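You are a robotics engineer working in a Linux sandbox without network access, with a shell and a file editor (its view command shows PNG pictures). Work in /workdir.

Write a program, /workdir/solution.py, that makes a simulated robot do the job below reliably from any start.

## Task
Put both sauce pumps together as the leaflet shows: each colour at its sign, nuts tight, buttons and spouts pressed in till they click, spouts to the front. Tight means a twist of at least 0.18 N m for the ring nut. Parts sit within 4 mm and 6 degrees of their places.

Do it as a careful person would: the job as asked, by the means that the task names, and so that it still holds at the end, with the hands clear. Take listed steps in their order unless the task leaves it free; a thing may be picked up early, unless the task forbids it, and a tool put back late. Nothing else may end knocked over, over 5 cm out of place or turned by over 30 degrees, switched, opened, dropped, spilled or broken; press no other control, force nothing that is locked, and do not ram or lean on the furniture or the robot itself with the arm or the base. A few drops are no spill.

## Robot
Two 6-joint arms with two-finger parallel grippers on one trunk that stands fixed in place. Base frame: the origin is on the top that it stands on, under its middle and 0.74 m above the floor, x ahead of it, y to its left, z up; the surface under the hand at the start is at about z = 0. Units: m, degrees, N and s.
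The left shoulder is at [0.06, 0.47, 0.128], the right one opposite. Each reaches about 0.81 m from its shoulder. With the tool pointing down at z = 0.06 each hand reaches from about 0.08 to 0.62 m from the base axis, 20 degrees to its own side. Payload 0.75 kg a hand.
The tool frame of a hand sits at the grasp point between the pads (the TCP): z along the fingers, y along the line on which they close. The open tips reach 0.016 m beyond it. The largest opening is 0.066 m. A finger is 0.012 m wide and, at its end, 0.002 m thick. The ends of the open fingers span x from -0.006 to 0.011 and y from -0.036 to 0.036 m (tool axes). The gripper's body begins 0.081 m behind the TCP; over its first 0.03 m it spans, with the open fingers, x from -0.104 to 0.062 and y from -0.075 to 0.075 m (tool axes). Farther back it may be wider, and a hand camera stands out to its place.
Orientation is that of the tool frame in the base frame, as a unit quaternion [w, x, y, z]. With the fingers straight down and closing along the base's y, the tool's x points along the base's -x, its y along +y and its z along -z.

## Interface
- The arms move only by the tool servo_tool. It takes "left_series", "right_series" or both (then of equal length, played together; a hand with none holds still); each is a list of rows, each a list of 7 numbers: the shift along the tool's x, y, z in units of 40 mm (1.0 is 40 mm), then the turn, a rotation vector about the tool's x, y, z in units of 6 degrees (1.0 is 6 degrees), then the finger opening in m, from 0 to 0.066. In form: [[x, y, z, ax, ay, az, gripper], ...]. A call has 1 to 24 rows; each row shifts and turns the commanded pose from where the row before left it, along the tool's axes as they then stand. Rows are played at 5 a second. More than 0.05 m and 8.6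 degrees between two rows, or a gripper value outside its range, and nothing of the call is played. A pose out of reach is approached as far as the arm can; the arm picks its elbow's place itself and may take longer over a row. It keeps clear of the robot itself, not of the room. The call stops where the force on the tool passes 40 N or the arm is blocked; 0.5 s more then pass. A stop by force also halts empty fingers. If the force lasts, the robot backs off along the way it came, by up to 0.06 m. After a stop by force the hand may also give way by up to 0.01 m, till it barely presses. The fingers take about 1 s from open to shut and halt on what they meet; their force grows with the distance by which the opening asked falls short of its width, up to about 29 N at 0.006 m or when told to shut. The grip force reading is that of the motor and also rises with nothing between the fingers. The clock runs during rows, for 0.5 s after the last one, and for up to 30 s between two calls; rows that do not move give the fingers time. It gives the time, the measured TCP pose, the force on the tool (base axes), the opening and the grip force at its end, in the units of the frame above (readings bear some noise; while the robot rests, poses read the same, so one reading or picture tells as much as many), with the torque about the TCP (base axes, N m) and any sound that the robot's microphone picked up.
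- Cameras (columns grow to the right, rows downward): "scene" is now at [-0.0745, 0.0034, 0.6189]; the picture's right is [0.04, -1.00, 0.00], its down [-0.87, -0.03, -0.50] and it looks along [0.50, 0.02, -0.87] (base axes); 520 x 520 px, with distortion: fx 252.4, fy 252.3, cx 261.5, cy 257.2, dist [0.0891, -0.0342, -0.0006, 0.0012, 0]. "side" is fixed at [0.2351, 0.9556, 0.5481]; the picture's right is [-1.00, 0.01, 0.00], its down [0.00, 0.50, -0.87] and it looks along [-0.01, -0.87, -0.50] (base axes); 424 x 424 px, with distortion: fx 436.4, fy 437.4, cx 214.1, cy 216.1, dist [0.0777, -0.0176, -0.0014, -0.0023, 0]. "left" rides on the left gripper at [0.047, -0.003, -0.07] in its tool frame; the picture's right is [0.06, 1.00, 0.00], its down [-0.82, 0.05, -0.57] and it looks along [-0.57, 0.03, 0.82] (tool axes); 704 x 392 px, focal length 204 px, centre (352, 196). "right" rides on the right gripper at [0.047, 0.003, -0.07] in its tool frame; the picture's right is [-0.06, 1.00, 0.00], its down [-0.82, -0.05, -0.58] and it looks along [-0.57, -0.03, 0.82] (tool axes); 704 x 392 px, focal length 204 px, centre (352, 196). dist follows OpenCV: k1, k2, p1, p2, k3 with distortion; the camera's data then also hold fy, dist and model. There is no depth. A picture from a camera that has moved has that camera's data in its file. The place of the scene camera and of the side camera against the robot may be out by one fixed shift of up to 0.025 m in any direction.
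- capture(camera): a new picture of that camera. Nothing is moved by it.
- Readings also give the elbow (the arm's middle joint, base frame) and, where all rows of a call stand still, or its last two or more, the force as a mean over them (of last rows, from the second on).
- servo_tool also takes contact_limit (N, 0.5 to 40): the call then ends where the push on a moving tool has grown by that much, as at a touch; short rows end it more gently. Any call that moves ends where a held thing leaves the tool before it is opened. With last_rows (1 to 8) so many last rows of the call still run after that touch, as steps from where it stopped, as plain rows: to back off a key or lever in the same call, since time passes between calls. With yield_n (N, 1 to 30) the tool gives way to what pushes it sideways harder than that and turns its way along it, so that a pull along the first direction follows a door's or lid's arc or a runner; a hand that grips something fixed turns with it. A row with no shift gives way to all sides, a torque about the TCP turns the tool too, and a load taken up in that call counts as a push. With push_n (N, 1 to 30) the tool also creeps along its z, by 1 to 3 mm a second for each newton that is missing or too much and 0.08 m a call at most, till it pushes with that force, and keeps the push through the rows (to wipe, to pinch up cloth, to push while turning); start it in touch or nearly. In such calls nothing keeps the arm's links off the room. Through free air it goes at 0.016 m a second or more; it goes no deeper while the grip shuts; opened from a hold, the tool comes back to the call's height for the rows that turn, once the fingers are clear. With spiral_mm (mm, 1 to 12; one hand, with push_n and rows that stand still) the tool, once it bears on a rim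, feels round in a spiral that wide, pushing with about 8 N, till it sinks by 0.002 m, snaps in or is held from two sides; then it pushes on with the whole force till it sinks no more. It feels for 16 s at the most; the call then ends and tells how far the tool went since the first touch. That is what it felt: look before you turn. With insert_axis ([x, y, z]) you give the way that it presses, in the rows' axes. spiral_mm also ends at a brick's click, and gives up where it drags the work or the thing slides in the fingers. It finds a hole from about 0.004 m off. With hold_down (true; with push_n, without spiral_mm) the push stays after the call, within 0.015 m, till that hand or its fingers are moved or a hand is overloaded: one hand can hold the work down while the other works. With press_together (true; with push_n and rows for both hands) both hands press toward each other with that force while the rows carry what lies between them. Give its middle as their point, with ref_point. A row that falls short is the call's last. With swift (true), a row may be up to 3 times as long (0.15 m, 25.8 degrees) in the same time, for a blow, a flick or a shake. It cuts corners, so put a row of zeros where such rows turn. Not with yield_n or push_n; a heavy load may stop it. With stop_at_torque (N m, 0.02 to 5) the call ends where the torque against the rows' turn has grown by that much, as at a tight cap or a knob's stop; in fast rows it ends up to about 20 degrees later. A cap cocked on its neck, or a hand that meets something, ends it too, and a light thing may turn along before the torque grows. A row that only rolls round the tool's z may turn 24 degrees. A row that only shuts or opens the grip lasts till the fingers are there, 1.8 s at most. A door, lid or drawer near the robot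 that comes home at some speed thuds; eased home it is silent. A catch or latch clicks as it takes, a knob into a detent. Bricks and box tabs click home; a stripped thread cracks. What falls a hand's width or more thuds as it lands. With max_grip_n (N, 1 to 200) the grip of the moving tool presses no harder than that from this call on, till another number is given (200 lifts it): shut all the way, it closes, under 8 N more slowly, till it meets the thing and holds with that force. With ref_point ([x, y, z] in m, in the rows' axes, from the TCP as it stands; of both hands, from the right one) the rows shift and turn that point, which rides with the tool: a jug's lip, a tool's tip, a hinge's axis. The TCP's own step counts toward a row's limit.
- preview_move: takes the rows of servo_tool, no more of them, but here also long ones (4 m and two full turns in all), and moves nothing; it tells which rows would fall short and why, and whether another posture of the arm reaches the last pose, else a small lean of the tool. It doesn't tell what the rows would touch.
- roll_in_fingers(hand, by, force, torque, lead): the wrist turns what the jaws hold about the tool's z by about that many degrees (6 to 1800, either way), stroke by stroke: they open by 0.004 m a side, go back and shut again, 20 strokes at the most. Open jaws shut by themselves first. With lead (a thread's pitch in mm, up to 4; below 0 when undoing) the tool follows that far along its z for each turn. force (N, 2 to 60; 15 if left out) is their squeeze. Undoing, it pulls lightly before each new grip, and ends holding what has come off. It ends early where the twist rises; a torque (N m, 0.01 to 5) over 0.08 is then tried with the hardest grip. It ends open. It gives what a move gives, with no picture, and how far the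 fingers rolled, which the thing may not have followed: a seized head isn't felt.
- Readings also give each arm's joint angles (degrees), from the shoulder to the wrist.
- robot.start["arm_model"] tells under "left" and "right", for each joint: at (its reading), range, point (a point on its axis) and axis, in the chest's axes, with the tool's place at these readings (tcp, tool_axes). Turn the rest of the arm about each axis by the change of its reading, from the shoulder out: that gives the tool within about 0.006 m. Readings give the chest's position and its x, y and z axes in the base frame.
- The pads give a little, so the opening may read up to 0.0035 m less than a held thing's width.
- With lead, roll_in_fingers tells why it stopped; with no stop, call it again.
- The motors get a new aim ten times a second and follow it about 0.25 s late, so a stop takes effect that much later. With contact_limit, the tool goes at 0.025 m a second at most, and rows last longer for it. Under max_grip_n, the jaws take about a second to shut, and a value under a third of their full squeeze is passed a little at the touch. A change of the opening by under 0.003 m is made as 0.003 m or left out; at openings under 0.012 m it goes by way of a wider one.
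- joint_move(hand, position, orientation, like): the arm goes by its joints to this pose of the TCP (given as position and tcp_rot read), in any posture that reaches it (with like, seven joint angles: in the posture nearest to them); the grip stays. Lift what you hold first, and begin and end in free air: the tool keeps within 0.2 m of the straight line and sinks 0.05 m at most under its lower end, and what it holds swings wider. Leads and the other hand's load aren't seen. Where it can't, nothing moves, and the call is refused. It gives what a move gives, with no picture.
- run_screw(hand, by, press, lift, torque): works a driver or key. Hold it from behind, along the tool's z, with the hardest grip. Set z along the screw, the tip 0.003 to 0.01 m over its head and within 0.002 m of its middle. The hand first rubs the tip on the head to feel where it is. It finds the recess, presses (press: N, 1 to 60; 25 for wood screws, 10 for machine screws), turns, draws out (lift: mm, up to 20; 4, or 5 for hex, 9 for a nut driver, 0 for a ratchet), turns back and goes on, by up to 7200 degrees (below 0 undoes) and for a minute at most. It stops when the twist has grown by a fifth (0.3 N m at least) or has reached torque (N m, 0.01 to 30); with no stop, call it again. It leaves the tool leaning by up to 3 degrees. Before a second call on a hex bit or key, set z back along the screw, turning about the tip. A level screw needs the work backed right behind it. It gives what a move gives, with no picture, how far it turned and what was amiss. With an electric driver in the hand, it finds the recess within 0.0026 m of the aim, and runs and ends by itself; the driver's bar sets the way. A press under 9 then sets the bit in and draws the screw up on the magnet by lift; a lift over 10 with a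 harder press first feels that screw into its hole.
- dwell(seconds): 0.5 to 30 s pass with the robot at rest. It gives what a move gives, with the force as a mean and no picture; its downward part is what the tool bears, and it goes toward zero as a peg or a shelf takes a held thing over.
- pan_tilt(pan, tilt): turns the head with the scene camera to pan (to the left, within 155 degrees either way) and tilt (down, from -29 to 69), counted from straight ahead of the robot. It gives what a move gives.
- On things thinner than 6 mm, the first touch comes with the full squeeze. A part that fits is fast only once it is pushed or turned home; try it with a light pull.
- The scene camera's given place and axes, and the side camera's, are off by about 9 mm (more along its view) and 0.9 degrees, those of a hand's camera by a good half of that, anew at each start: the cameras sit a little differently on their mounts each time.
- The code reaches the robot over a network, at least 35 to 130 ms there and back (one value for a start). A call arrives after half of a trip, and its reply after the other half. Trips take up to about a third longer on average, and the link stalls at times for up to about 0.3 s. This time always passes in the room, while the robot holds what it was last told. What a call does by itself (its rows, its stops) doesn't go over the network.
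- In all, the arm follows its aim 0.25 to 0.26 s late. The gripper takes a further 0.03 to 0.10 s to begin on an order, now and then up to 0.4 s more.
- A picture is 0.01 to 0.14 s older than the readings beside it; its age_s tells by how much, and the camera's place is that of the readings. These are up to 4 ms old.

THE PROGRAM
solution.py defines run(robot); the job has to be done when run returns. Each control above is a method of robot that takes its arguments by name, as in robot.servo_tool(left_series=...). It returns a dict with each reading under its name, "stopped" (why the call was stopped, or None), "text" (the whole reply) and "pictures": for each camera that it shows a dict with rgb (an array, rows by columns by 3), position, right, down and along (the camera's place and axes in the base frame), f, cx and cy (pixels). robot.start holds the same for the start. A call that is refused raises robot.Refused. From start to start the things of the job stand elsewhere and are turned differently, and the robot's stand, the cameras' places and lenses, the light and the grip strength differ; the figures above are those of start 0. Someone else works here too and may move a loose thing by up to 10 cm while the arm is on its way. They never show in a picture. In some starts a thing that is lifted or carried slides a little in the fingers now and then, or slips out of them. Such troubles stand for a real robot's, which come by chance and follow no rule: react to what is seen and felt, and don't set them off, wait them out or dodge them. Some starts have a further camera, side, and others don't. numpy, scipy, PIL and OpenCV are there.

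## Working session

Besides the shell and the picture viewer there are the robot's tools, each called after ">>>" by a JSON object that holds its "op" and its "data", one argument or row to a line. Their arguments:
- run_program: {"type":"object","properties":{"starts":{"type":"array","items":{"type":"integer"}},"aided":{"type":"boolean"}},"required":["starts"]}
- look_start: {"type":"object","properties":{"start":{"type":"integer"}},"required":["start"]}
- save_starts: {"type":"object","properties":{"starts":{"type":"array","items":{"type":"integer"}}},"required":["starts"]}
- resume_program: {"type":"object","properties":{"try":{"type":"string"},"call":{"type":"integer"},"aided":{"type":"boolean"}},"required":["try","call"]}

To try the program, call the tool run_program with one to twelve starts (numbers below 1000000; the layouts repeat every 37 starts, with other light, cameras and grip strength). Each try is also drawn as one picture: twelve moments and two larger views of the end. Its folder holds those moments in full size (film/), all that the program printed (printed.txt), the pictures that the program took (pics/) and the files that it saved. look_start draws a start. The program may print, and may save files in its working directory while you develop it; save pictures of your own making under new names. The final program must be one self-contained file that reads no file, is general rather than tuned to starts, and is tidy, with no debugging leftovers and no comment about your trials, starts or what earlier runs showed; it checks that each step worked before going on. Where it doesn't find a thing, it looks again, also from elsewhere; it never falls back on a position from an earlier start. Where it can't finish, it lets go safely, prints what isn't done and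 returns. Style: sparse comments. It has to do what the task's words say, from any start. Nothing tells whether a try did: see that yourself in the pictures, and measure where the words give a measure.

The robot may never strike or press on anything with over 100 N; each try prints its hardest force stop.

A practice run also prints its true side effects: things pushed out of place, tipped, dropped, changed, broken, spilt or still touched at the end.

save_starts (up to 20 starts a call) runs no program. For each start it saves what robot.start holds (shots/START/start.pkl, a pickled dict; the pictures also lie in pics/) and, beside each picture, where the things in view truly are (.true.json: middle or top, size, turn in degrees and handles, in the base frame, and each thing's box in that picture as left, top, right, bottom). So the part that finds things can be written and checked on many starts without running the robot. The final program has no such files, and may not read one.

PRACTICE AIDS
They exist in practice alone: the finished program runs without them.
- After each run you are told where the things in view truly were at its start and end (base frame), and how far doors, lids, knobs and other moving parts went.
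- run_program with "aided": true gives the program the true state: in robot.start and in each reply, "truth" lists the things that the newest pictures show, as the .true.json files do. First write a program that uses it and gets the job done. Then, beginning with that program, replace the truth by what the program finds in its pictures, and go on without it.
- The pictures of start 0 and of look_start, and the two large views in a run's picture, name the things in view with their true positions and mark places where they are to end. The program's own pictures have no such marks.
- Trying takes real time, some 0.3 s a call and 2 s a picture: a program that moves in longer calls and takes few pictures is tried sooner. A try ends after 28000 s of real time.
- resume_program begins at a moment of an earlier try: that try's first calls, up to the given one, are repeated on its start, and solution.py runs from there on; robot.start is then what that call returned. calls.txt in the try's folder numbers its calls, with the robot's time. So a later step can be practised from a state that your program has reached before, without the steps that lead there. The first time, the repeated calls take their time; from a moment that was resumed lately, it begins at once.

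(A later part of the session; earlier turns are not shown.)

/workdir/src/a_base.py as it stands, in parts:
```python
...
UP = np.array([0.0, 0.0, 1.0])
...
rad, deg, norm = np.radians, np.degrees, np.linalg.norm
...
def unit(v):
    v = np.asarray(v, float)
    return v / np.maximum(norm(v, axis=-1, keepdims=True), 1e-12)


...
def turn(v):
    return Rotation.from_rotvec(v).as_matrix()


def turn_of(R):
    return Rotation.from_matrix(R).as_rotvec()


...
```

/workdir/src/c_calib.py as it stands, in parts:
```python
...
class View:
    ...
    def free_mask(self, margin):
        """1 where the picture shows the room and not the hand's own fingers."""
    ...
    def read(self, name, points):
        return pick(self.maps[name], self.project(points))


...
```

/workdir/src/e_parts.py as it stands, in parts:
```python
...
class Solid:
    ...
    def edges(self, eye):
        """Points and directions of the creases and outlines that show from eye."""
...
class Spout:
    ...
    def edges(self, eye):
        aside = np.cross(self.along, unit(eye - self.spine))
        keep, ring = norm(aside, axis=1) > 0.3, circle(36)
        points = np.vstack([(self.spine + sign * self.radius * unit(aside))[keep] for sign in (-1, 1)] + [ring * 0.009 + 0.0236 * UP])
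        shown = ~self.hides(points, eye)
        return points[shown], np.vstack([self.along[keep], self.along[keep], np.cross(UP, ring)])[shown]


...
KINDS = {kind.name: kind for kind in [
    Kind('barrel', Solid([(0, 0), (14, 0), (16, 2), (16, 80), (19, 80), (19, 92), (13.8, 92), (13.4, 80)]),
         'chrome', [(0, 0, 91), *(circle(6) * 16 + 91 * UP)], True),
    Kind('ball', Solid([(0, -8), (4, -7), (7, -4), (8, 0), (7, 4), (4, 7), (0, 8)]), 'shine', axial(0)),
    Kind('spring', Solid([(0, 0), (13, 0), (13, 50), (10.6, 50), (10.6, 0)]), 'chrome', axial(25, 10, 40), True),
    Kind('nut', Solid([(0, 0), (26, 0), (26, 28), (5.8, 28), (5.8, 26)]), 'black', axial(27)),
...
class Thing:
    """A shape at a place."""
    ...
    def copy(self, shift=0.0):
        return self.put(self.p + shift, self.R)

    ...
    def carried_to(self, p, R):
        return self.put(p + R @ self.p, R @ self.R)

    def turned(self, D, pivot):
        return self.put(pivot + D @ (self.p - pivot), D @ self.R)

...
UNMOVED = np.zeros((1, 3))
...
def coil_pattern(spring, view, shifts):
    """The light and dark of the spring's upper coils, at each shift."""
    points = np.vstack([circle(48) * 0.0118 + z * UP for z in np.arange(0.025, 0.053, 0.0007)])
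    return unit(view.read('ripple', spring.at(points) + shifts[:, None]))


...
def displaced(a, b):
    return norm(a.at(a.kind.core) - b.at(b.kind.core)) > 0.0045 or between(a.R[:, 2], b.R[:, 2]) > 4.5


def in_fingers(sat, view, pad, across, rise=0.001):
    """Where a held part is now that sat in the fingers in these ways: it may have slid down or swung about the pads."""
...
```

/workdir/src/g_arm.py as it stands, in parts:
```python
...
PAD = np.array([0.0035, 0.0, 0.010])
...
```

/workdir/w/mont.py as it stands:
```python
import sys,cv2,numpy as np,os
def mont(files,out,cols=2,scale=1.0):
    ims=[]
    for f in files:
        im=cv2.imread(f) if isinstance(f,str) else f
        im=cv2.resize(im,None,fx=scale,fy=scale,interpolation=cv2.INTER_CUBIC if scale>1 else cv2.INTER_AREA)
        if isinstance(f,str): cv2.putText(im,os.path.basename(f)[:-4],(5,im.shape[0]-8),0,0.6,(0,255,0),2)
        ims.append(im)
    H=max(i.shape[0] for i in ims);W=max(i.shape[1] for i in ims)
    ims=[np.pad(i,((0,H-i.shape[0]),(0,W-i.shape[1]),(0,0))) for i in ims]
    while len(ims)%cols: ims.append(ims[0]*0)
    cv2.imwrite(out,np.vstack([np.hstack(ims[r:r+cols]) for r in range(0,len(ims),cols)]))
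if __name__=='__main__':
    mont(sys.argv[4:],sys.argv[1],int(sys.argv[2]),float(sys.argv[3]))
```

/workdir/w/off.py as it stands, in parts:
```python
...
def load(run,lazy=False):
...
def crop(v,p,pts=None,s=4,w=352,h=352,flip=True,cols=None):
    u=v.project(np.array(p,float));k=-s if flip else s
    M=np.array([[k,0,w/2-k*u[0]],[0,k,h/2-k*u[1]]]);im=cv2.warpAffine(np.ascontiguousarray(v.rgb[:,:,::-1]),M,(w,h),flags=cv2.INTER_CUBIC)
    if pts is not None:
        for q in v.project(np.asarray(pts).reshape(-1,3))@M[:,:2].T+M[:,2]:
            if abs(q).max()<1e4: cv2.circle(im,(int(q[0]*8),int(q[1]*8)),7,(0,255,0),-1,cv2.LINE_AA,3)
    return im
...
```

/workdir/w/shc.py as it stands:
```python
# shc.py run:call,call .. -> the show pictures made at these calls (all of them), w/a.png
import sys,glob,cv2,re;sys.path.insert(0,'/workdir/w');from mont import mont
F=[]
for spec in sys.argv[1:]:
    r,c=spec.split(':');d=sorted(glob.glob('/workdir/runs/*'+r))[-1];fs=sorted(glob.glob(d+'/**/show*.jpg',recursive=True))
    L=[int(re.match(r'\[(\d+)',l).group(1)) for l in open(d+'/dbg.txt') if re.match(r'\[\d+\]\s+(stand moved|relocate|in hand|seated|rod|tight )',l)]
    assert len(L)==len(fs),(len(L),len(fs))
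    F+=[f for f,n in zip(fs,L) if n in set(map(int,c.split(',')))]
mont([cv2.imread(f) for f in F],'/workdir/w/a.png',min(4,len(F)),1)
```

>>> {"op": "run_program", "data": {
  "starts": [8,9],
  "aided": true
}}

```text
start 8: the program ran to its end; ended at 631 s after 319 calls; force stops 0; side effects: none; picture: runs/031_start8/film.png
truly, at the start (base frame, m): sauce stand middle [0.348, -0.134, 0.071], turned -74.0 degrees; pump barrel middle [0.369, 0.274, 0.054], turned 50.0 degrees; valve ball middle [0.249, -0.023, 0.008], turned 171.0 degrees; pump spring middle [0.349, 0.128, 0.033], turned -69.0 degrees; red plunger middle [0.342, -0.544, 0.032], turned 69.0 degrees; pump barrel middle [0.349, -0.343, 0.054], turned 176.0 degrees; valve ball middle [0.205, -0.28, 0.008], turned -140.0 degrees; pump spring middle [0.354, -0.424, 0.033], turned 119.0 degrees; yellow plunger middle [0.345, 0.218, 0.04], turned -147.0 degrees; ring nut middle [0.29, 0.256, 0.022], turned -93.0 degrees; red pump button middle [0.286, 0.179, 0.022], turned -93.0 degrees; spout middle [0.375, 0.088, 0.044], turned -93.0 degrees; ring nut middle [0.285, -0.335, 0.022], turned -90.0 degrees; yellow pump button middle [0.282, -0.4, 0.022], turned -177.0 degrees; spout middle [0.379, -0.498, 0.044], turned -90.0 degrees; grey parts tray middle [0.341, 0.178, 0.015], turned -93.0 degrees
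truly, at the end (base frame, m): sauce stand middle [0.348, -0.134, 0.071], turned -74.0 degrees; pump barrel middle [0.369, 0.274, 0.054], turned 50.0 degrees; valve ball middle [0.249, -0.023, 0.008], turned 171.0 degrees; pump spring middle [0.349, 0.128, 0.033], turned -69.0 degrees; red plunger middle [0.342, -0.544, 0.032], turned 69.0 degrees; pump barrel middle [0.349, -0.343, 0.054], turned 176.0 degrees; valve ball middle [0.205, -0.28, 0.008], turned -140.0 degrees; pump spring middle [0.354, -0.424, 0.033], turned 119.0 degrees; yellow plunger middle [0.345, 0.218, 0.04], turned -147.0 degrees; ring nut middle [0.29, 0.256, 0.022], turned -93.0 degrees; red pump button middle [0.286, 0.179, 0.022], turned -93.0 degrees; spout middle [0.375, 0.088, 0.044], turned -93.0 degrees; ring nut middle [0.285, -0.335, 0.022], turned -90.0 degrees; yellow pump button middle [0.282, -0.4, 0.022], turned -177.0 degrees; spout middle [0.379, -0.498, 0.044], turned -90.0 degrees; grey parts tray middle [0.341, 0.178, 0.015], turned -93.0 degrees

start 9: the program ran to its end; ended at 577 s after 269 calls; force stops 0; side effects: none; picture: runs/031_start9/film.png
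truly, at the start (base frame, m): sauce stand middle [0.298, -0.066, 0.071], turned 92.0 degrees; pump barrel middle [0.41, 0.298, 0.054], turned -90.0 degrees; valve ball middle [0.346, 0.247, 0.016], turned -35.0 degrees; pump spring middle [0.237, 0.125, 0.033], turned 145.0 degrees; red plunger middle [0.38, -0.322, 0.04], turned 14.0 degrees; pump barrel middle [0.413, -0.377, 0.054], turned -120.0 degrees; valve ball middle [0.462, -0.589, 0.008], turned 124.0 degrees; pump spring middle [0.301, -0.456, 0.033], turned -37.0 degrees; yellow plunger middle [0.337, 0.298, 0.04], turned -102.0 degrees; ring nut middle [0.268, 0.285, 0.022], turned -120.0 degrees; red pump button middle [0.285, 0.208, 0.022], turned -90.0 degrees; spout middle [0.379, 0.122, 0.044], turned -90.0 degrees; ring nut middle [0.29, -0.294, 0.022], turned -84.0 degrees; yellow pump button middle [0.298, -0.37, 0.022], turned -84.0 degrees; spout middle [0.4, -0.446, 0.044], turned -84.0 degrees; grey parts tray middle [0.34, 0.21, 0.015], turned -90.0 degrees
truly, at the end (base frame, m): sauce stand middle [0.298, -0.066, 0.071], turned 92.0 degrees; pump barrel middle [0.41, 0.298, 0.054], turned -90.0 degrees; valve ball middle [0.346, 0.247, 0.016], turned -35.0 degrees; pump spring middle [0.237, 0.125, 0.033], turned 145.0 degrees; red plunger middle [0.38, -0.322, 0.04], turned 14.0 degrees; pump barrel middle [0.413, -0.377, 0.054], turned -120.0 degrees; valve ball middle [0.462, -0.589, 0.008], turned 124.0 degrees; pump spring middle [0.301, -0.456, 0.033], turned -37.0 degrees; yellow plunger middle [0.337, 0.298, 0.04], turned -102.0 degrees; ring nut middle [0.268, 0.285, 0.022], turned -120.0 degrees; red pump button middle [0.285, 0.208, 0.022], turned -90.0 degrees; spout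 middle [0.379, 0.122, 0.044], turned -90.0 degrees; ring nut middle [0.29, -0.294, 0.022], turned -84.0 degrees; yellow pump button middle [0.298, -0.37, 0.022], turned -84.0 degrees; spout middle [0.4, -0.446, 0.044], turned -84.0 degrees; grey parts tray middle [0.34, 0.21, 0.015], turned -90.0 degrees
```

```bash
cd /workdir && for s in 8 9; do grep "\] S " runs/031_start$s/dbg.txt; done; grep "\] R 33" runs/031_start8/dbg.txt
```

```text
[319] S (49.3, 0) [2.25 0.54 0.75 0.61] [4.   0.67 1.16 0.93]
[319] S (49.3, 1) [1.   0.42 0.41 0.79] [2.   0.6  0.89 1.48]
[319] S (49.3, 2) [2.5  0.42 0.33 0.75] [4.   0.67 0.59 1.37]
[319] S (33.7, 0) [1.75 0.35 0.56 0.95] [4.   0.55 0.77 1.45]
[319] S (33.7, 1) [2.25 0.36 0.52 0.88] [3.   0.58 1.13 1.71]
[319] S (33.7, 2) [4.   0.62 0.54 0.6 ] [8.   1.04 1.4  0.83]
[319] S (66, 0) [0.5  0.31 0.18 0.28] [2.   0.54 0.34 0.39]
[319] S (66, 1) [1.5  0.41 0.32 0.51] [3.   0.66 0.46 0.73]
[319] S (66, 2) [1.25 0.36 0.32 0.33] [2.   0.6  0.34 0.37]
[269] S (49.3, 0) [1.   0.35 0.36 0.63] [1.   0.63 0.62 1.15]
[269] S (49.3, 1) [1.5  0.41 0.37 0.6 ] [4.   0.64 0.77 0.96]
[269] S (49.3, 2) [0.75 0.2  0.24 0.83] [1.   0.32 0.45 1.1 ]
[269] S (33.7, 0) [2.25 0.43 0.42 0.56] [4.   0.71 0.95 0.99]
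[269] S (33.7, 1) [1.   0.29 0.24 0.63] [2.   0.48 0.48 0.93]
[269] S (33.7, 2) [1.5  0.3  0.35 0.51] [3.   0.57 0.65 0.84]
[269] S (66, 0) [1.   0.45 0.22 0.35] [2.   0.51 0.29 0.56]
[269] S (66, 1) [0.5  0.35 0.18 0.32] [1.   0.49 0.26 0.55]
[269] S (66, 2) [0.25 0.48 0.28 0.42] [1.   0.56 0.42 1.05]
[44] R 33.7 0 4 [ 0.18 -0.52 -0.77] lean 0.7 [-0.03 -0.53 -5.77] [  8. -21.   8.]
[53] R 33.7 1 3 [-0.02  0.05 -0.77] lean 0.5 [-1.44  0.93  0.97] [  4. -13.   5.]
[64] R 33.7 2 2 [ 0.13 -0.17  1.21] lean 0.2 [-0.61  0.19  2.88] [ -6.  19. -10.]
[119] R 33.7 0 2 [-0.07  0.29 -3.  ] lean 0.6 [-0.37  1.41 -1.16] [ 1. -2. -2.]
[128] R 33.7 1 3 [-0.46 -0.03  0.76] lean 0.2 [ 0.01  0.19 -2.59] [ -6.  13. -10.]
[141] R 33.7 2 3 [-0.43 -0.51 -1.77] lean 0.3 [ 0.09  0.1  -2.8 ] [ -6.  13. -10.]
[198] R 33.7 0 1 [0.15 0.33 2.23] lean 0.8 [ 0.31  0.67 -2.7 ] [ 1.  0. -2.]
[206] R 33.7 1 2 [ 0.2   0.28 -0.96] lean 1.1 [ 0.11  1.19 -1.72] [ -6.  14. -11.]
[219] R 33.7 2 3 [ 0.28 -0.48 -0.2 ] lean 0.2 [ 0.41 -0.72 -2.3 ] [  8. -21.   8.]
[269] R 33.7 0 0 [-0.16 -0.07  0.89] lean 0.2 [-0.57  0.9   1.07] [ 1. -6.  3.]
[276] R 33.7 1 1 [0.58 0.06 1.35] lean 0.3 [ 0.36  0.23 -2.38] [  8. -20.   7.]
[299] R 33.7 2 8 [-0.5   0.91  2.26] lean 1.4 [ 0.24 -0.75 -6.28] [  6. -19.   7.]
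```

```bash
cd /workdir && cat w/t5.py | head -30; python3 w/shc.py 030_start8:668,670,674,677,681,683
```

```text
exec(open('w/off.py').read())
run=sys.argv[1];D,V=load(run,lazy=True);b=D.get('base',0);ims=[];calls=list(map(int,sys.argv[2].split(',')));g=None
for v in V:
    if v.call+b not in calls: continue
    v.rgb=cv2.imread(v.file)[:,:,::-1].copy();v.free=v.free_mask(2)
    if g is None: h=v.held or [w.held for w in V if w.call>v.call and w.held][0];K=KINDS[h[0]];g=Thing(K.shape,h[1],h[2],K)
    t=g.carried_to(*v.hand);c=v.hand[0]+v.hand[1]@[0,0,.012]
    ims.append(crop(v,c,t.edges(v,[])[0],s=int(sys.argv[3]) if len(sys.argv)>3 else 3,w=400,h=400));cv2.putText(ims[-1],str(v.call+b),(3,14),0,.5,(255,255,0),2)
    print(v.call+b,(v.C-v.hand[0])@v.hand[1]*1000,deg(turn_of(v.hand[1].T@v.R)))
mont(ims,'w/a.png',4,1)
```

View /workdir/w/a.png

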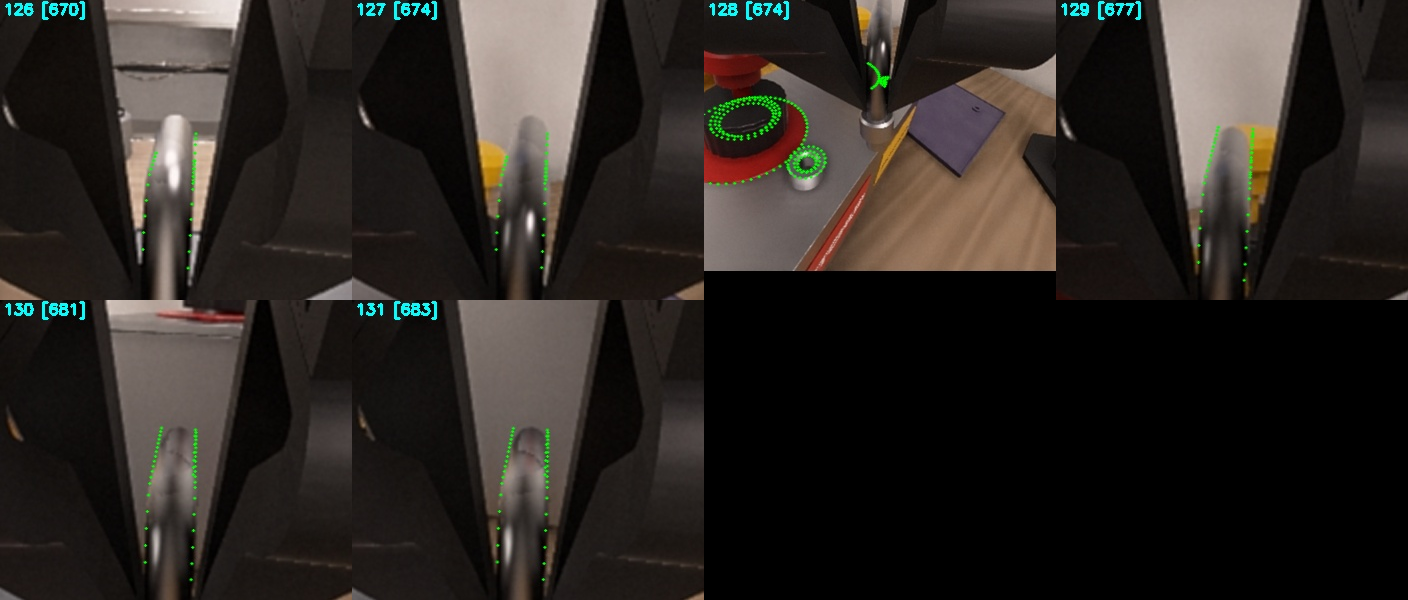

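```bash
cd /workdir && for d in runs/02[3-9]_start* runs/030_start*; do grep -H -B1 "in hand MOVED" $d/dbg.txt | grep -v "^--" | sed -E 's#runs/##; s#/dbg.txt.# #; s/  +/ /g; s/width //; s/score //' | cut -c1-125; done; cat runs/0{27,28,29,30}_start*/dbg.txt | grep -c "in hand"
```

```text
024_start0 [83] in hand [0.2 0.02 0.03] [-0.02 -0.14 -0.03] 0.49 36.6 ERR 0,-1,-1 t0/0
024_start0 [85] in hand MOVED [-0.15 0.12 3.53] [0.04 0.41 0.02] 0.44 36.6 ERR 0,1,-4 t1/2
024_start0 [97] in hand [-0.45 -0.38 3.38] [0.07 0.42 0.06] 0.46 36.6 ERR 1,1,-3 t0/0
024_start0 [99] in hand MOVED [3.19 0.39 2.59] [-0.3 2.63 0.27] 0.46 36.6 ERR -0,-1,-2 t4/2
024_start0 [115] in hand [-0.08 -0.04 -0.47] [-0.12 -0.14 0.02] 0.47 36.6 ERR -0,3,-2 t0/1
024_start0 [117] in hand MOVED [ 1.23 -0.03 2.7 ] [-0.04 0.59 0.01] 0.48 36.0 ERR -1,3,-1 t2/2
024_start0 [175] in hand [ 0.75 -0.02 -1.17] [-0. 0. 0.] 0.54 24.6 ERR 0,-0,2 t2/2
024_start0 [177] in hand MOVED [-4.11 -0.01 -1.97] [ 0. -6. -0.] 0.53 24.6 ERR 2,-1,-0 t6/3
024_start0 [177] stand moved [-0.1 -0.15 0.23] 0.62
024_start0 [179] in hand MOVED [ 1.84 0.35 -0.8 ] [-0. -0. 0.] 0.62 24.6 ERR -0,1,0 t6/6
024_start0 [179] stand moved [-0.04 -0.26 -0.04] 0.57
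024_start0 [181] in hand MOVED [-3.23 0.09 -2.47] [-0. -6. -0.] 0.59 24.6 ERR 2,-1,0 t6/3
024_start0 [199] hone [-0.02 -0.24 -1.24] lean 0.7
024_start0 [200] in hand MOVED [ 4.44 -0.25 -2.18] [-0. 3. 0.] 0.52 24.6 ERR -1,1,2 t8/6
024_start0 [203] hone [0.41 0.15 0.16] lean 0.6
024_start0 [204] in hand MOVED [-4.01 -0.11 -2.62] [-0. -6. -0.] 0.55 24.6 ERR 2,-2,-0 t9/3
024_start0 [205] hone [ 0.45 -0.01 1.16] lean 0.3
024_start0 [206] in hand MOVED [ 4.7 -0.08 -2.88] [ 0. 3. -0.] 0.55 24.6 ERR -1,1,3 t8/6
024_start0 [208] hone [ 0.37 -0.23 -1.72] lean 0.1
024_start0 [209] in hand MOVED [-3.45 0.09 -3.17] [-0. -6. 0.] 0.55 24.6 ERR 2,-2,0 t9/3
024_start0 [209] TROUBLE the part does not stay put in the fingers
024_start0 [212] in hand MOVED [ 3.07 0.57 -0.44] [-0. 3. -0.] 0.60 24.6 ERR -1,1,-0 t9/6
024_start0 [212] stand moved [ 0.34 -0.25 -0.16] 0.57
024_start0 [214] in hand MOVED [-4.08 0.41 -2.87] [ 0. -6. -0.] 0.55 24.6 ERR 2,-0,-0 t9/4
024_start0 [214] stand moved [ 0.05 0.14 -0.09] 0.58
024_start0 [216] in hand MOVED [ 1.61 0.51 -0.96] [ 0. -0. 0.] 0.59 24.6 ERR -1,1,1 t6/7
024_start0 [218] hone [ 0.52 0.35 -0.7 ] lean 0.3
024_start0 [219] in hand MOVED [-4.27 0.38 -2.94] [-0. -6. 0.] 0.56 24.6 ERR 2,-0,0 t6/0
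024_start0 [221] hone [-0.31 0.2 0.48] lean 0.2
024_start0 [222] in hand MOVED [ 3.98 -0.05 -1.78] [0. 3. 0.] 0.56 24.6 ERR -1,0,2 t8/6
024_start0 [224] hone [0.1 0.56 0.76] lean 0.6
024_start0 [225] in hand MOVED [-4.38 0.54 -2.02] [ 0. -6. 0.] 0.52 24.6 ERR 3,-1,-0 t9/3
024_start0 [226] hone [ 0.4 0.36 -1.51] lean 0.1
024_start0 [227] in hand MOVED [ 3.47 0.38 -1.23] [ 0. 3. -0.] 0.57 24.6 ERR -2,0,1 t9/6
024_start0 [231] hone [ 0.29 0.71 -0.66] lean 0.7
024_start0 [232] in hand MOVED [-4.04 0.28 -2.82] [-0. -6. 0.] 0.55 24.6 ERR 2,-0,1 t9/3
024_start0 [232] TROUBLE the part does not stay put in the fingers
024_start0 [235] in hand MOVED [-0.64 -0.13 -1.47] [ 0. -0. 0.] 0.65 24.6 ERR -0,1,1 t0/1
024_start0 [315] miss [ 0.11 -0.12 0.6 ] 8.7 ERR -1,0,-1 t0/0
024_start0 [318] in hand MOVED [-0.96 -0.08 3.06] [-0.04 -0.08 0.02] 0.45 8.7 ERR 0,-1,-3 t0/0
024_start0 [345] hone [0.1 0.39 0.6 ] lean 1.0
024_start0 [346] in hand MOVED [-1.31 -0.36 2.94] [-0.07 -0.13 0.1 ] 0.39 8.7 ERR -0,0,-1 t1/1
027_start0 [168] in hand [-0.24 0.14 -0.07] [-0. 0. -0.] 0.55 24.6 ERR 1,-1,1 t1/0
027_start0 [170] in hand MOVED [-4.5 0.57 -2.37] [-0. -6. -0.] 0.58 24.6 ERR 2,-1,1 t6/4
027_start0 [479] in hand [-0.39 0.38 -0.06] [-0.26 -0.62 0.18] 0.40 9.6 ERR 1,0,-0 t0/4
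027_start0 [481] in hand MOVED [-3.67 0.19 -0.91] [-0.1 -6.32 0.59] 0.40 9.6 ERR 1,1,1 t6/3
027_start0 [505] in hand [-0.79 -0.19 -0.01] [-0.08 -0.3 0.92] 0.38 9.6 ERR 0,-1,5 t0/9
027_start0 [508] in hand MOVED [ 3.97 0.17 -0.17] [-0.19 5.99 1.07] 0.44 9.6 ERR -0,0,2 t7/11
027_start10 [558] LOOKED 17 {'yellow button': 1}
027_start10 [561] in hand MOVED [ 2.02 -0. 4.98] [ 0.01 -0.05 0. ] 0.36 36.3 ERR -3,1,-4 t10/12
027_start10 [658] LOOKED 17 {'yellow button': 1}
027_start10 [661] in hand MOVED [ 1.88 -0.19 4.85] [-0.04 0.04 -0.01] 0.34 36.3 ERR -4,0,-2 t11/13
027_start10 [661] TROUBLE the stand is not where it was
027_start10 [666] in hand MOVED [ 3.11 -0.12 9.75] [ 0.01 -0.58 -0. ] 0.43 36.3 ERR -0,2,-2 t2/3
027_start3 [187] in hand [ 0.12 -0.13 -0. ] [ 0. 0. -0.] 0.40 24.4 ERR 2,-2,-7 t0/0
027_start3 [189] in hand MOVED [ 0.54 0.08 14.05] [ 0. -0. -0.] 0.33 24.4 ERR 1,-3,-20 t2/2
027_start3 [189] stand moved [0.56 0.62 0.08] -0.0 0.58
027_start3 [191] in hand MOVED [-0.01 -0.16 -0. ] [-0. -0. 0.] 0.35 24.4 ERR -1,-3,-8 t2/2
027_start3 [194] hone [0.27 0. 0.61] lean 0.2
027_start3 [195] in hand MOVED [1.24 0.04 5.95] [0. 0. 0.] 0.35 24.4 ERR -0,-1,-12 t0/1
027_start3 [196] hone [ 0.32 -0.06 0.69] lean 1.2
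027_start3 [197] in hand MOVED [ 0.96 0.12 -5.29] [-0. 0. -0.] 0.41 24.4 ERR -0,-1,-1 t1/1
027_start6 [80] miss [ 0.39 -0.46 -0.74] 36.7 ERR 2,0,-2 t0/0
027_start6 [83] in hand MOVED [ 3.59 1.09 14.75] [-0.52 -0.11 0.12] 0.50 35.7 ERR 3,-0,-4 t0/0
028_start6 [478] in hand [0.03 0.02 0. ] [-0.05 0.06 0. ] 0.50 36.4 ERR 1,1,-1 t0/0
028_start6 [480] in hand MOVED [-1.33 0.05 5.06] [ 0. -2.61 -0. ] 0.46 36.0 ERR 3,2,-1 t10/9
030_start15 [222] in hand [ 0.3 -0.33 0.28] [-0.02 0.44 0.29] 0.24 8.7 ERR 2,1,1 t100/101
030_start15 [224] in hand MOVED [ 0.03 0.37 -2. ] [ 0.02 -8.92 -0.7 ] 0.33 8.7 ERR 1,0,-2 t108/99
030_start31 [118] in hand [ 0.18 -0.19 0.01] [ 0.1 -0.07 0.01] 0.37 36.3 ERR -0,0,2 t0/0
030_start31 [120] in hand MOVED [4.02 1.43 4.85] [-0.84 2.96 0.61] 0.45 36.3 ERR -2,-1,-3 t5/3
030_start31 [385] in hand [ 0.05 0.12 -0.03] [-0.14 -0.05 0.06] 0.27 50.1 ERR -1,-3,2 t0/1
030_start31 [387] in hand MOVED [0.21 0.13 1.5 ] [-0.06 -5.96 -0.03] 0.26 50.1 ERR -1,-2,1 t4/0
030_start5 [118] in hand [-0.21 -0.17 -0. ] [ 0.11 -0.09 -0. ] 0.42 36.4 ERR -0,-1,-0 t0/0
030_start5 [120] in hand MOVED [4.63 0.61 4.7 ] [-0.32 4.04 0.25] 0.49 36.4 ERR -2,-1,-4 t6/3
030_start5 [174] in hand [ 0.05 -0. 0.02] [0. 0. 0.] 1.14 24.5 ERR -2,-1,1 t1/0
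030_start5 [177] in hand MOVED [-3.74 -0.01 4.33] [ 0. -3. -0.] 0.39 24.5 ERR 0,0,-5 t2/2
030_start5 [177] stand moved [-0.48 -0.02 -0.41] -0.0 0.58 n 194
030_start5 [181] in hand MOVED [0.04 0.25 0.01] [-0. -0. -0.] 0.52 24.5 ERR 0,1,-0 t4/5
030_start8 [676] hone [ 0.32 0.11 -2.32] lean 0.2
030_start8 [677] in hand MOVED [-4.58 0.17 1.58] [-0.07 -5.97 -0.04] 0.41 9.6 ERR -2,0,3 t6/1
951
```

```bash
cd /workdir && cat w/off.py; ls w/*.py | tr '\n' ' '
```

```text
# offline helpers: exec(open('w/off.py').read())
import glob,os,pickle,time,json,sys
for _f in sorted(glob.glob('/workdir/src/*.py')): exec(compile(open(_f).read(),_f,'exec'))
np.set_printoptions(precision=2,suppress=True,linewidth=200)
sys.path.insert(0,'/workdir/w')
from mont import mont
from scipy.optimize import least_squares
def load(run,lazy=False):
    if not os.path.isdir(run): run=sorted(glob.glob('/workdir/runs/'+run))[-1]
    D=pickle.load(open(run+'/log.pkl','rb'))
    files=[f for f in glob.glob(run+'/pics/*.png') if not os.path.basename(f).startswith('000_') and ('left' in f[-10:] or 'right' in f[-10:])]
    files.sort(key=lambda f:int(os.path.basename(f).split('_')[0]))
    files=files[len(files)-len(D['views']):]
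    V=[]
    for f,d in zip(files,D['views']):
        v=View.__new__(View);v.__dict__.update(d);v.file=f
        if not lazy: v.rgb=cv2.imread(f)[:,:,::-1].copy()
        V.append(v)
        if not lazy and not hasattr(v,'free'):
            if not hasattr(v,'hand') or getattr(v,'tag','')=='grip': v.other=getattr(v,'hand',None);v.hand=forward(v.side,v.q)[:2];C,R=v.C,v.R;v.C,v.R=v.told;v.free=v.free_mask(8);v.C,v.R=C,R
            else: v.free=v.free_mask(2)
    D['run']=run
    return D,V
def draw(v,pts,s=1,im=None,col=(0,255,0),line=False):
    if im is None: im=cv2.resize(v.rgb[:,:,::-1],None,fx=s,fy=s,interpolation=cv2.INTER_CUBIC)
    uv=(v.project(np.asarray(pts).reshape(-1,3))+0.5)*s-0.5
    for u in uv:
        if abs(u).max()<1e4: cv2.circle(im,(int(u[0]*8),int(u[1]*8)),6,col,-1,cv2.LINE_AA,3)
    return im
def truth0(s): 
    T={}
    for c in('scene','left','right','side'):
        for t in json.load(open(f'/workdir/shots/{s%37}/pics/000_{c}.true.json'))['things']: T[(t['name'],tuple(t['centre']))]=t
    return list(T.values())
def samp(im,uv):
    uv=uv.astype(np.float32);return cv2.remap(im,uv[...,0].reshape(len(uv),-1),uv[...,1].reshape(len(uv),-1),cv2.INTER_CUBIC,borderMode=cv2.BORDER_REPLICATE)
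def fitcirc(VV,c,r,half=None,rng=(5,3,2,1.5,1.5),sign=0,fix=None,verbose=True):
    """half: 'near'/'far' to use only part; sign: +1 brighter outside"""
    x=np.r_[c,r].astype(float);a=np.linspace(0,2*np.pi,72,endpoint=False);e=np.c_[np.cos(a),np.sin(a),0*a]
    for k in rng:
        obs=[]
        for v in VV:
            if not hasattr(v,'fl'): v.fl=cv2.GaussianBlur(v.rgb.astype(np.float32),(0,0),0.6)
            P=x[:3]+x[3]*e;u=v.project(P);t=unit(v.project(P+1e-4*np.c_[-e[:,1],e[:,0],0*a])-u);n=np.c_[t[:,1],-t[:,0]]
            n*=np.sign(((v.project(P+1e-4*e)-u)*n).sum(1))[:,None]
            s=np.arange(-k-.5,k+.6,0.25);pr=samp(v.fl,u[:,None]+s[None,:,None]*n[:,None])
            g=pr[:,4:]-pr[:,:-4];s=s[2:-2]
            g=norm(g,axis=2) if sign==0 else sign*g.sum(2)
            j=g.argmax(1);ok=(j>0)&(j<len(s)-1)&(g.max(1)>4)&(u[:,1]>3)&(u[:,1]<170)&(u[:,0]>3)&(u[:,0]<700)
            d=(e*unit(v.C-P)).sum(1)
            if half=='near': ok&=d>0.1
            if half=='far': ok&=d<-0.1
            obs.append((v,e[ok],u[ok]+s[j[ok],None]*n[ok],n[ok]))
        def res(y):
            return np.r_[np.concatenate([((v.project(y[:3]+y[3]*ee)-u)*n).sum(1) for v,ee,u,n in obs]),[] if fix is None else [(y[i]-val)*1e5 for i,val in fix.items()]]
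        o=least_squares(res,x,loss='cauchy',f_scale=0.4,x_scale=1e-3);x=o.x
    if verbose: print('c',x[:3]*1000,'D %.2f'%(x[3]*2000),'n',len(o.fun),'mad %.2f'%np.median(abs(o.fun)))
    return x
def circ(c,r,n=48):
    a=np.linspace(0,2*np.pi,n,endpoint=False);return np.array(c)+r*np.c_[np.cos(a),np.sin(a),0*a]
def crop(v,p,pts=None,s=4,w=352,h=352,flip=True,cols=None):
    u=v.project(np.array(p,float));k=-s if flip else s
    M=np.array([[k,0,w/2-k*u[0]],[0,k,h/2-k*u[1]]]);im=cv2.warpAffine(np.ascontiguousarray(v.rgb[:,:,::-1]),M,(w,h),flags=cv2.INTER_CUBIC)
    if pts is not None:
        for q in v.project(np.asarray(pts).reshape(-1,3))@M[:,:2].T+M[:,2]:
            if abs(q).max()<1e4: cv2.circle(im,(int(q[0]*8),int(q[1]*8)),7,(0,255,0),-1,cv2.LINE_AA,3)
    return im
def ortho(v,z,x0,x1,y0,y1,res=0.001,A=np.eye(3),c=np.zeros(3)):
    X,Y=np.meshgrid(np.arange(x0,x1,res),np.arange(y1,y0,-res));P=np.dstack([X,Y,0*X])@A.T+np.r_[c[:2],z]
    u=v.project(P).astype(np.float32);return cv2.remap(np.ascontiguousarray(v.rgb[:,:,::-1]),u[...,0],u[...,1],cv2.INTER_LINEAR)
def loadba(run):
    D,V=load(run);E,CR=pickle.load(open(D['run']+'/ba.pkl','rb'));D['E2']=E
    for v,(C,R) in zip(V,CR): v.C,v.R=C,R
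    return D,V
def rzmap(VV,c,rmax,z0,z1,res=0.00025):
    rs=np.arange(0.001,rmax,res);zs=np.arange(z1,z0,-res);a=np.linspace(0,2*np.pi,48,endpoint=False);e=np.c_[np.cos(a),np.sin(a),0*a]
    S=np.zeros((len(zs),len(rs)));N=S*0+1e-9
    for v in VV:
        g=cv2.GaussianBlur(np.sqrt(v.rgb.astype(np.float32)),(0,0),0.6)
        gx,gy=cv2.Sobel(g,-1,1,0,ksize=1),cv2.Sobel(g,-1,0,1,ksize=1)
        for ee in e:
            P=np.r_[c[:2],0]+rs[None,:,None]*ee+zs[:,None,None]*UP
            u=v.project(P);t=unit(v.project(P+1e-4*np.cross(UP,ee))-u);u=u.astype(np.float32)
            X,Y=(cv2.remap(k,u[...,0],u[...,1],cv2.INTER_CUBIC) for k in (gx,gy))
            n=norm(X*t[...,1:]-Y*t[...,:1],axis=2);al=norm(X*t[...,:1]+Y*t[...,1:],axis=2)
            ok=(u[...,1]>2)&(u[...,1]<150)
            S+=ok*np.sqrt(np.maximum(n-2*al,0));N+=ok
    return S/N,rs,zs
def showrz(S,rs,zs,zref=0,k=3):
    pk=(S==ndimage.maximum_filter(S,7))&(S>0.45*S.max());o=sorted([(round(S[i,j],2),round(rs[j]*1000,1),round((zs[i]-zref)*1000,1)) for i,j in zip(*np.nonzero(pk))])[::-1][:12]
    print(' '.join(f'(r{r} z{z} {s})' for s,r,z in o))
    im=cv2.applyColorMap((S/S.max()*255).astype(np.uint8),cv2.COLORMAP_INFERNO);im=cv2.resize(im,None,fx=k,fy=k)
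    res=rs[1]-rs[0]
    for r in range(5,int(rs[-1]*1000),5): cv2.putText(im,str(r),(int((r/1000-rs[0])/res*k)-6,12),0,.4,(255,255,255));cv2.line(im,(int((r/1000-rs[0])/res*k),0),(int((r/1000-rs[0])/res*k),5000),(90,90,90))
    for z in range(-50,200,10):
        y=int((zs[0]-zref-z/1000)/res*k);cv2.line(im,(0,y),(5000,y),(90,90,90));cv2.putText(im,str(z),(0,y),0,.4,(255,255,255))
    return im
def vplane(v,c,d,s0,s1,z0,z1,k=5,grid=True):
    S,Z=np.meshgrid(np.arange(s0,s1,1/k),np.arange(z1,z0,-1/k));P=np.array(c)+S[...,None]*np.array(d)/1000+Z[...,None]*UP/1000
    u=v.project(P).astype(np.float32);im=cv2.remap(np.ascontiguousarray(v.rgb[:,:,::-1]),u[...,0],u[...,1],cv2.INTER_CUBIC)
    if grid:
      for s in range(-200,200,10):
        for z in range(-200,200,10): cv2.circle(im,(int((s-s0)*k),int((z1-z)*k)),2 if s==0 or z==0 else 1,(0,255,0),-1)
    return im

def loadcal(run):
    D,V=load(run);f=D['run']+'/cal.pkl'
    if not os.path.exists(f):
        S=[v for v in V if not hasattr(v,'tag')][:34]
        for v in S: v.place(np.zeros(15))
        pickle.dump(calibrate(S,match_features(S)),open(f,'wb'))
    D['E'],D['X']=pickle.load(open(f,'rb'))
    for v in V: v.place(D['E'][v.side])
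    D['start']=int(D['run'].split('start')[-1]);return D,V
def restore(run,n=None):
    d=sorted(glob.glob('/workdir/runs/*'+run))[-1];fs=sorted(glob.glob(d+'/state*.pkl'),key=lambda f:int(f.split('state')[-1][:-4]))
    f=fs[-1] if n is None else f'{d}/state{n}.pkl'
    src=open('/workdir/w/dev.py').read();exec(src[src.index('def dev_restore'):src.index('#END_RESTORE')],globals())
    class RB: start=None
    D=pickle.load(open(d+'/log.pkl','rb'));n=int(f.split('state')[-1][:-4])-D.get('base',0);RB.start=[c[2] for c in D['calls'][:n] if 'clock' in c[2]][-1]
    job=Job(RB);dev_restore(job,pickle.load(open(f,'rb')));job.D=D;return job
def dbg(*a): print(*a)
def show(*a,**k): pass
def dev_truth(*a): pass
def dev_error(*a): return ''
def dev_seated(*a): pass
def dev_state(*a): pass
w/ba.py w/ba2.py w/cover.py w/d_arm_old.py w/dev.py w/e_1.py w/e_2.py w/e_3.py w/e_4.py w/e_5.py w/e_ctl.py w/e_geo.py w/e_h.py w/e_survey.py w/ed.py w/fit1.py w/kin.py w/mont.py w/off.py w/ov.py w/shc.py w/sv.py w/t1.py w/t10.py w/t11.py w/t12.py w/t13.py w/t14.py w/t15.py w/t16.py w/t17.py w/t18.py w/t19.py w/t2.py w/t20.py w/t21.py w/t22.py w/t23.py w/t24.py w/t25.py w/t26.py w/t27.py w/t28.py w/t29.py w/t3.py w/t30.py w/t4.py w/t5.py w/t6.py w/t7.py w/t8.py w/t9.py w/t_ball.py w/t_ball2.py w/t_cal.py w/t_find.py w/t_hone.py w/t_plan.py w/t_plan2.py w/t_room.py w/t_slide.py w/t_survey.py w/t_track.py w/tab.py 
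```

```bash
cd /workdir && cat > w/t31.py <<'X'
# in_fingers replay: python3 w/t31.py glob [kinds]
exec(open('w/off.py').read())
if len(sys.argv)>3: exec(open(sys.argv[3]).read())
import collections
kinds=sys.argv[2].split(',') if len(sys.argv)>2 and sys.argv[2]!='all' else None
res=collections.defaultdict(list)
for run in sorted(sum((glob.glob('runs/'+g) for g in sys.argv[1].split(',')),[])):
    D,V=load(run,lazy=True);g=None
    def ld(v): v.rgb=cv2.imread(v.file)[:,:,::-1].copy();v.free=v.free_mask(2)
    for i,v in enumerate(V):
        if not getattr(v,'held',None): g=None;continue
        K=KINDS[v.held[0]]
        if K.name=='ball' or kinds and K.sort not in kinds: continue
        if g is None:
            g=Thing(K.shape,v.held[1],v.held[2],K);k=0
            if K.name=='spring': ld(V[i-1]);g.pattern=coil_pattern(g.carried_to(*V[i-1].hand),V[i-1],UNMOVED)[0]
        k+=1
        if k>4: continue
        ld(v);p,R=v.hand;t=g.carried_to(p,R);pad=p+R@PAD;down=unit(R[:,1]*R[2,1]-UP)
        now=in_fingers([t],v,pad,R[:,1]);bad=displaced(now,t);row=[t.score*0+now.score,bad]
        if bad: print(run[5:],v.call,K.sort,((now.p-t.p)@R*1000).round(1),deg(turn_of(R.T@now.R@t.R.T)).round(0),'%.2f'%now.score,'w %.1f'%(v.opening*1000))
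        if k in (2,3) and K.name!='spring':
            for fake in (t.copy(-0.007*down),t.copy(-0.013*down),t.turned(turn(R[:,1]*rad(12)*(-1)**k),pad)):
                row.append(not displaced(in_fingers([fake],v,pad,R[:,1]),t))
        else: row+=[np.nan]*3
        res[K.sort].append(row);v.__dict__.pop('maps',None);v.rgb=v.free=None
for k,r in res.items(): r=np.array(r,float);print(k,len(r),'score',np.percentile(r[:,0],[5,50]),'false',r[:,1].sum(),'found',np.nanmean(r[:,2:],0))
X
export OMP_NUM_THREADS=1; (time python3 w/t31.py '028_start[3467],028_start10,029*' all 2>/dev/null > /tmp/a.txt) 2>&1 | grep real & python3 w/t31.py '030*' all 2>/dev/null > /tmp/b.txt; wait; cat /tmp/a.txt /tmp/b.txt
```

```text
real	1m3.282s
028_start6 480 button [-1.3  0.   5.1] [-106.  138.   11.] 0.46 w 36.0
028_start6 482 button [-0.3  0.1  4.6] [165. -33.   9.] 0.44 w 36.0
028_start6 485 button [-0.3  0.1  4.7] [-176.   36.   -4.] 0.42 w 36.0
barrel 56 score [0.37 0.46] false 0.0 found [0.93 0.96 0.86]
spring 45 score [0.41 0.74] false 0.0 found [nan nan nan]
plunger 59 score [0.31 0.38] false 0.0 found [0.93 0.93 0.87]
nut 56 score [0.37 0.45] false 0.0 found [1. 1. 1.]
button 59 score [0.26 0.41] false 3.0 found [0.97 0.97 0.83]
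spout 60 score [0.24 0.36] false 0.0 found [0.67 0.7  0.37]
030_start15 224 plunger [ 0.   0.4 -2. ] [169.  45.  19.] 0.33 w 8.7
030_start31 120 barrel [4.  1.4 4.8] [ 100. -149.    1.] 0.45 w 36.3
030_start31 387 nut [0.2 0.1 1.5] [-106. -122.   21.] 0.26 w 50.1
030_start5 120 barrel [4.6 0.6 4.7] [  89. -155.   -0.] 0.49 w 36.4
030_start5 177 spring [-3.7 -0.   4.3] [176.  11.  19.] 0.39 w 24.5
030_start8 677 spout [-4.6  0.2  1.6] [ -63. -152.    9.] 0.41 w 9.6
barrel 56 score [0.36 0.45] false 2.0 found [0.96 1.   0.89]
spring 46 score [0.5  0.77] false 1.0 found [nan nan nan]
plunger 71 score [0.29 0.37] false 1.0 found [1.   1.   0.89]
nut 56 score [0.26 0.43] false 1.0 found [1. 1. 1.]
button 56 score [0.3  0.39] false 0.0 found [1.   1.   0.89]
spout 52 score [0.15 0.36] false 1.0 found [0.69 0.65 0.35]
```

```bash
cd /workdir && sed -i 's/deg(turn_of(R.T@now.R@t.R.T))/deg(turn_of(R.T@now.R@t.R.T@R))/' w/t31.py && cat > w/t32.py <<'X'
# montage of held parts: glob kind k
exec(open('w/off.py').read())
ims=[]
for run in sorted(sum((glob.glob('runs/'+g) for g in sys.argv[1].split(',')),[])):
    D,V=load(run,lazy=True);g=None
    for i,v in enumerate(V):
        if not getattr(v,'held',None): g=None;continue
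        K=KINDS[v.held[0]]
        if K.sort!=sys.argv[2]: continue
        if g is None: g=Thing(K.shape,v.held[1],v.held[2],K);k=0
        k+=1
        if k!=int(sys.argv[3]): continue
        v.rgb=cv2.imread(v.file)[:,:,::-1].copy();v.free=v.free_mask(2);t=g.carried_to(*v.hand)
        im=crop(v,v.hand[0]+v.hand[1]@[0,0,.01],t.edges(v,[])[0],s=1.6,w=130,h=520);cv2.putText(im,run.split('start')[1]+':'+str(v.call),(3,14),0,.5,(255,255,0),2);ims.append(im)
mont(ims[:24],'w/a.png',12,1)
X
python3 w/t32.py '028_start[3467],029*,030*' spout 3
```

```text
(no output)
```

View /workdir/w/a.png

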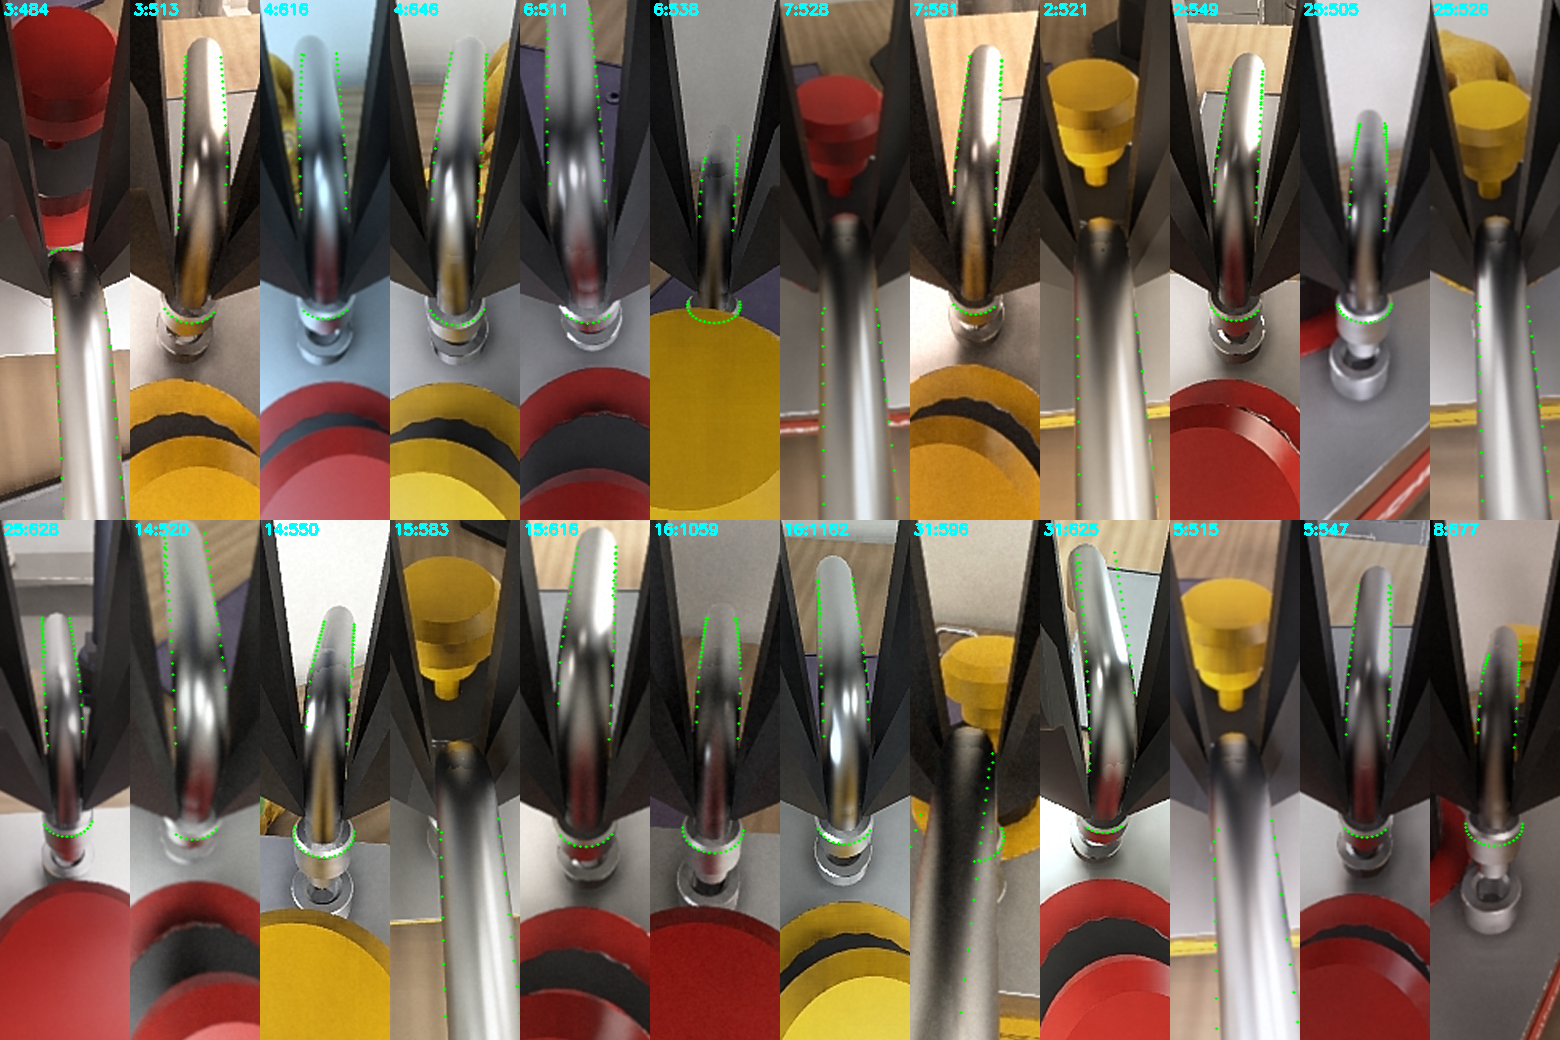

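```bash
cd /workdir && awk -F'[][]' '$2>=575' runs/030_start31/dbg.txt | grep -vE "press|EXTRA|hone" | cut -c1-140; python3 w/shc.py 030_start31:584,590,611,613,618,638; grep -h -A1 "seated spout" runs/0{28,29,30}*/dbg.txt | grep -o "dyaw [-0-9]*" | tr '\n' ' '
```

```text
[575]   in hand [0.02 0.01 0.01] [ 0.01 -0.03 -0.  ] score 0.47 width 36.3 ERR 0,0,-1 t3/4
[575]   sunk [-0.04 -0.45 -8.41] [-3.5 -7.5 -6.8]
[580]   stand moved [ 0.05  0.26 -0.11] 0.1 score 0.55 n 177
[580]   seated yellow button 2.18
[580]    T yellow pump button [ 179. -170.  188.] tilt 0 dyaw 136 stand [ 233. -140.   71.] -165.0
[580] STATE 580
[580] STEP spout yellow 2.6 [1.6, 1.6, 2.7, 2.6]
[580] take left spout tilt 14 [0.41 0.07 0.01] 
[584]   relocate [0.29 0.86 0.02] score 0.34
[588]   miss [-0.85 -0.59 -1.45] width 9.6 ERR 1,1,1 t1/1
[591]   in hand [-0.07  0.17  0.02] [ 0.1  -0.02  0.54] score 0.13 width 9.6 ERR 2,2,1 t1/1
[594]   in hand [-0.    0.09  0.  ] [0.19 0.06 0.52] score 0.16 width 9.6 ERR 5,-3,3 t9/10
[594]   stand moved [ 2.59 -3.66  0.45] 0.1 score 0.48 n 167
[596]   in hand [-0.12 -0.07  0.03] [ 0.18 -0.07  0.34] score 0.15 width 9.6 ERR 2,-0,1 t0/2
[599]   in hand [-0.08 -0.07  0.02] [ 0.08 -0.06  0.18] score 0.14 width 9.6 ERR 2,-0,-1 t1/1
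[599]   sunk [-0.66 -0.23 -7.99] [-0.6  4.8 -1. ]
[604]   stand moved [ 4.9  -4.55  0.31] -0.0 score 0.48 n 156
[604]   seated spout 0.66
[604]    T spout [152. -82. 162.] tilt 0 dyaw 5 stand [ 233. -140.   71.] -165.0
[606]   stand moved [ 2.18 -2.59  0.21] -0.1 score 0.41 n 172
[606]   seated spout 1.21
[606]    T spout [152. -82. 162.] tilt 0 dyaw 5 stand [ 233. -140.   71.] -165.0
[606] STATE 606
[606] STEP spout red 1.6 [1.6]
[606] take right spout tilt 8 [ 0.4  -0.53  0.01] 
[610]   relocate [ 0.13  0.12 -0.02] score 0.43
[614]   miss [-0.89  0.03 -0.  ] width 9.6 ERR -0,3,1 t0/2
[617]   in hand [-0.03 -0.02 -0.  ] [ 0.16  0.13 -1.59] score 0.44 width 9.6 ERR -1,2,1 t0/1
[621]   in hand [0.29 0.04 0.04] [ 0.29  0.19 -0.92] score 0.41 width 9.6 ERR -2,3,2 t11/11
[621]   stand moved [-0.2   0.33  0.21] 0.1 score 0.50 n 135
[625]   in hand [ 0.35 -0.    0.05] [ 0.39  0.26 -0.94] score 0.38 width 9.6 ERR 0,-1,1 t0/4
[627]   in hand [0.31 0.01 0.05] [ 0.4   0.23 -0.91] score 0.39 width 9.6 ERR 1,0,2 t1/6
[627]   sunk [-0.52  1.34 -7.86] [ -6.8 -11.6  -8.8]
[635]   stand moved [-0.06  0.14  0.03] 0.0 score 0.50 n 111
[635]   seated spout 1.76
[635]    T spout [270. -50. 162.] tilt 0 dyaw 1 stand [ 233. -140.   71.] -165.0
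[635] STATE 635
[639] DONE 1227.6 []
[639] MEM 384 CPU 98
dyaw 0 dyaw 2 dyaw 1 dyaw 0 dyaw 0 dyaw -1 dyaw 0 dyaw 0 dyaw 1 dyaw 0 dyaw 1 dyaw 0 dyaw 0 dyaw -2 dyaw 1 dyaw 1 dyaw 0 dyaw -1 dyaw 5 dyaw 5 dyaw 1 dyaw 2 dyaw 0 dyaw 1 dyaw 1 dyaw -1 
```

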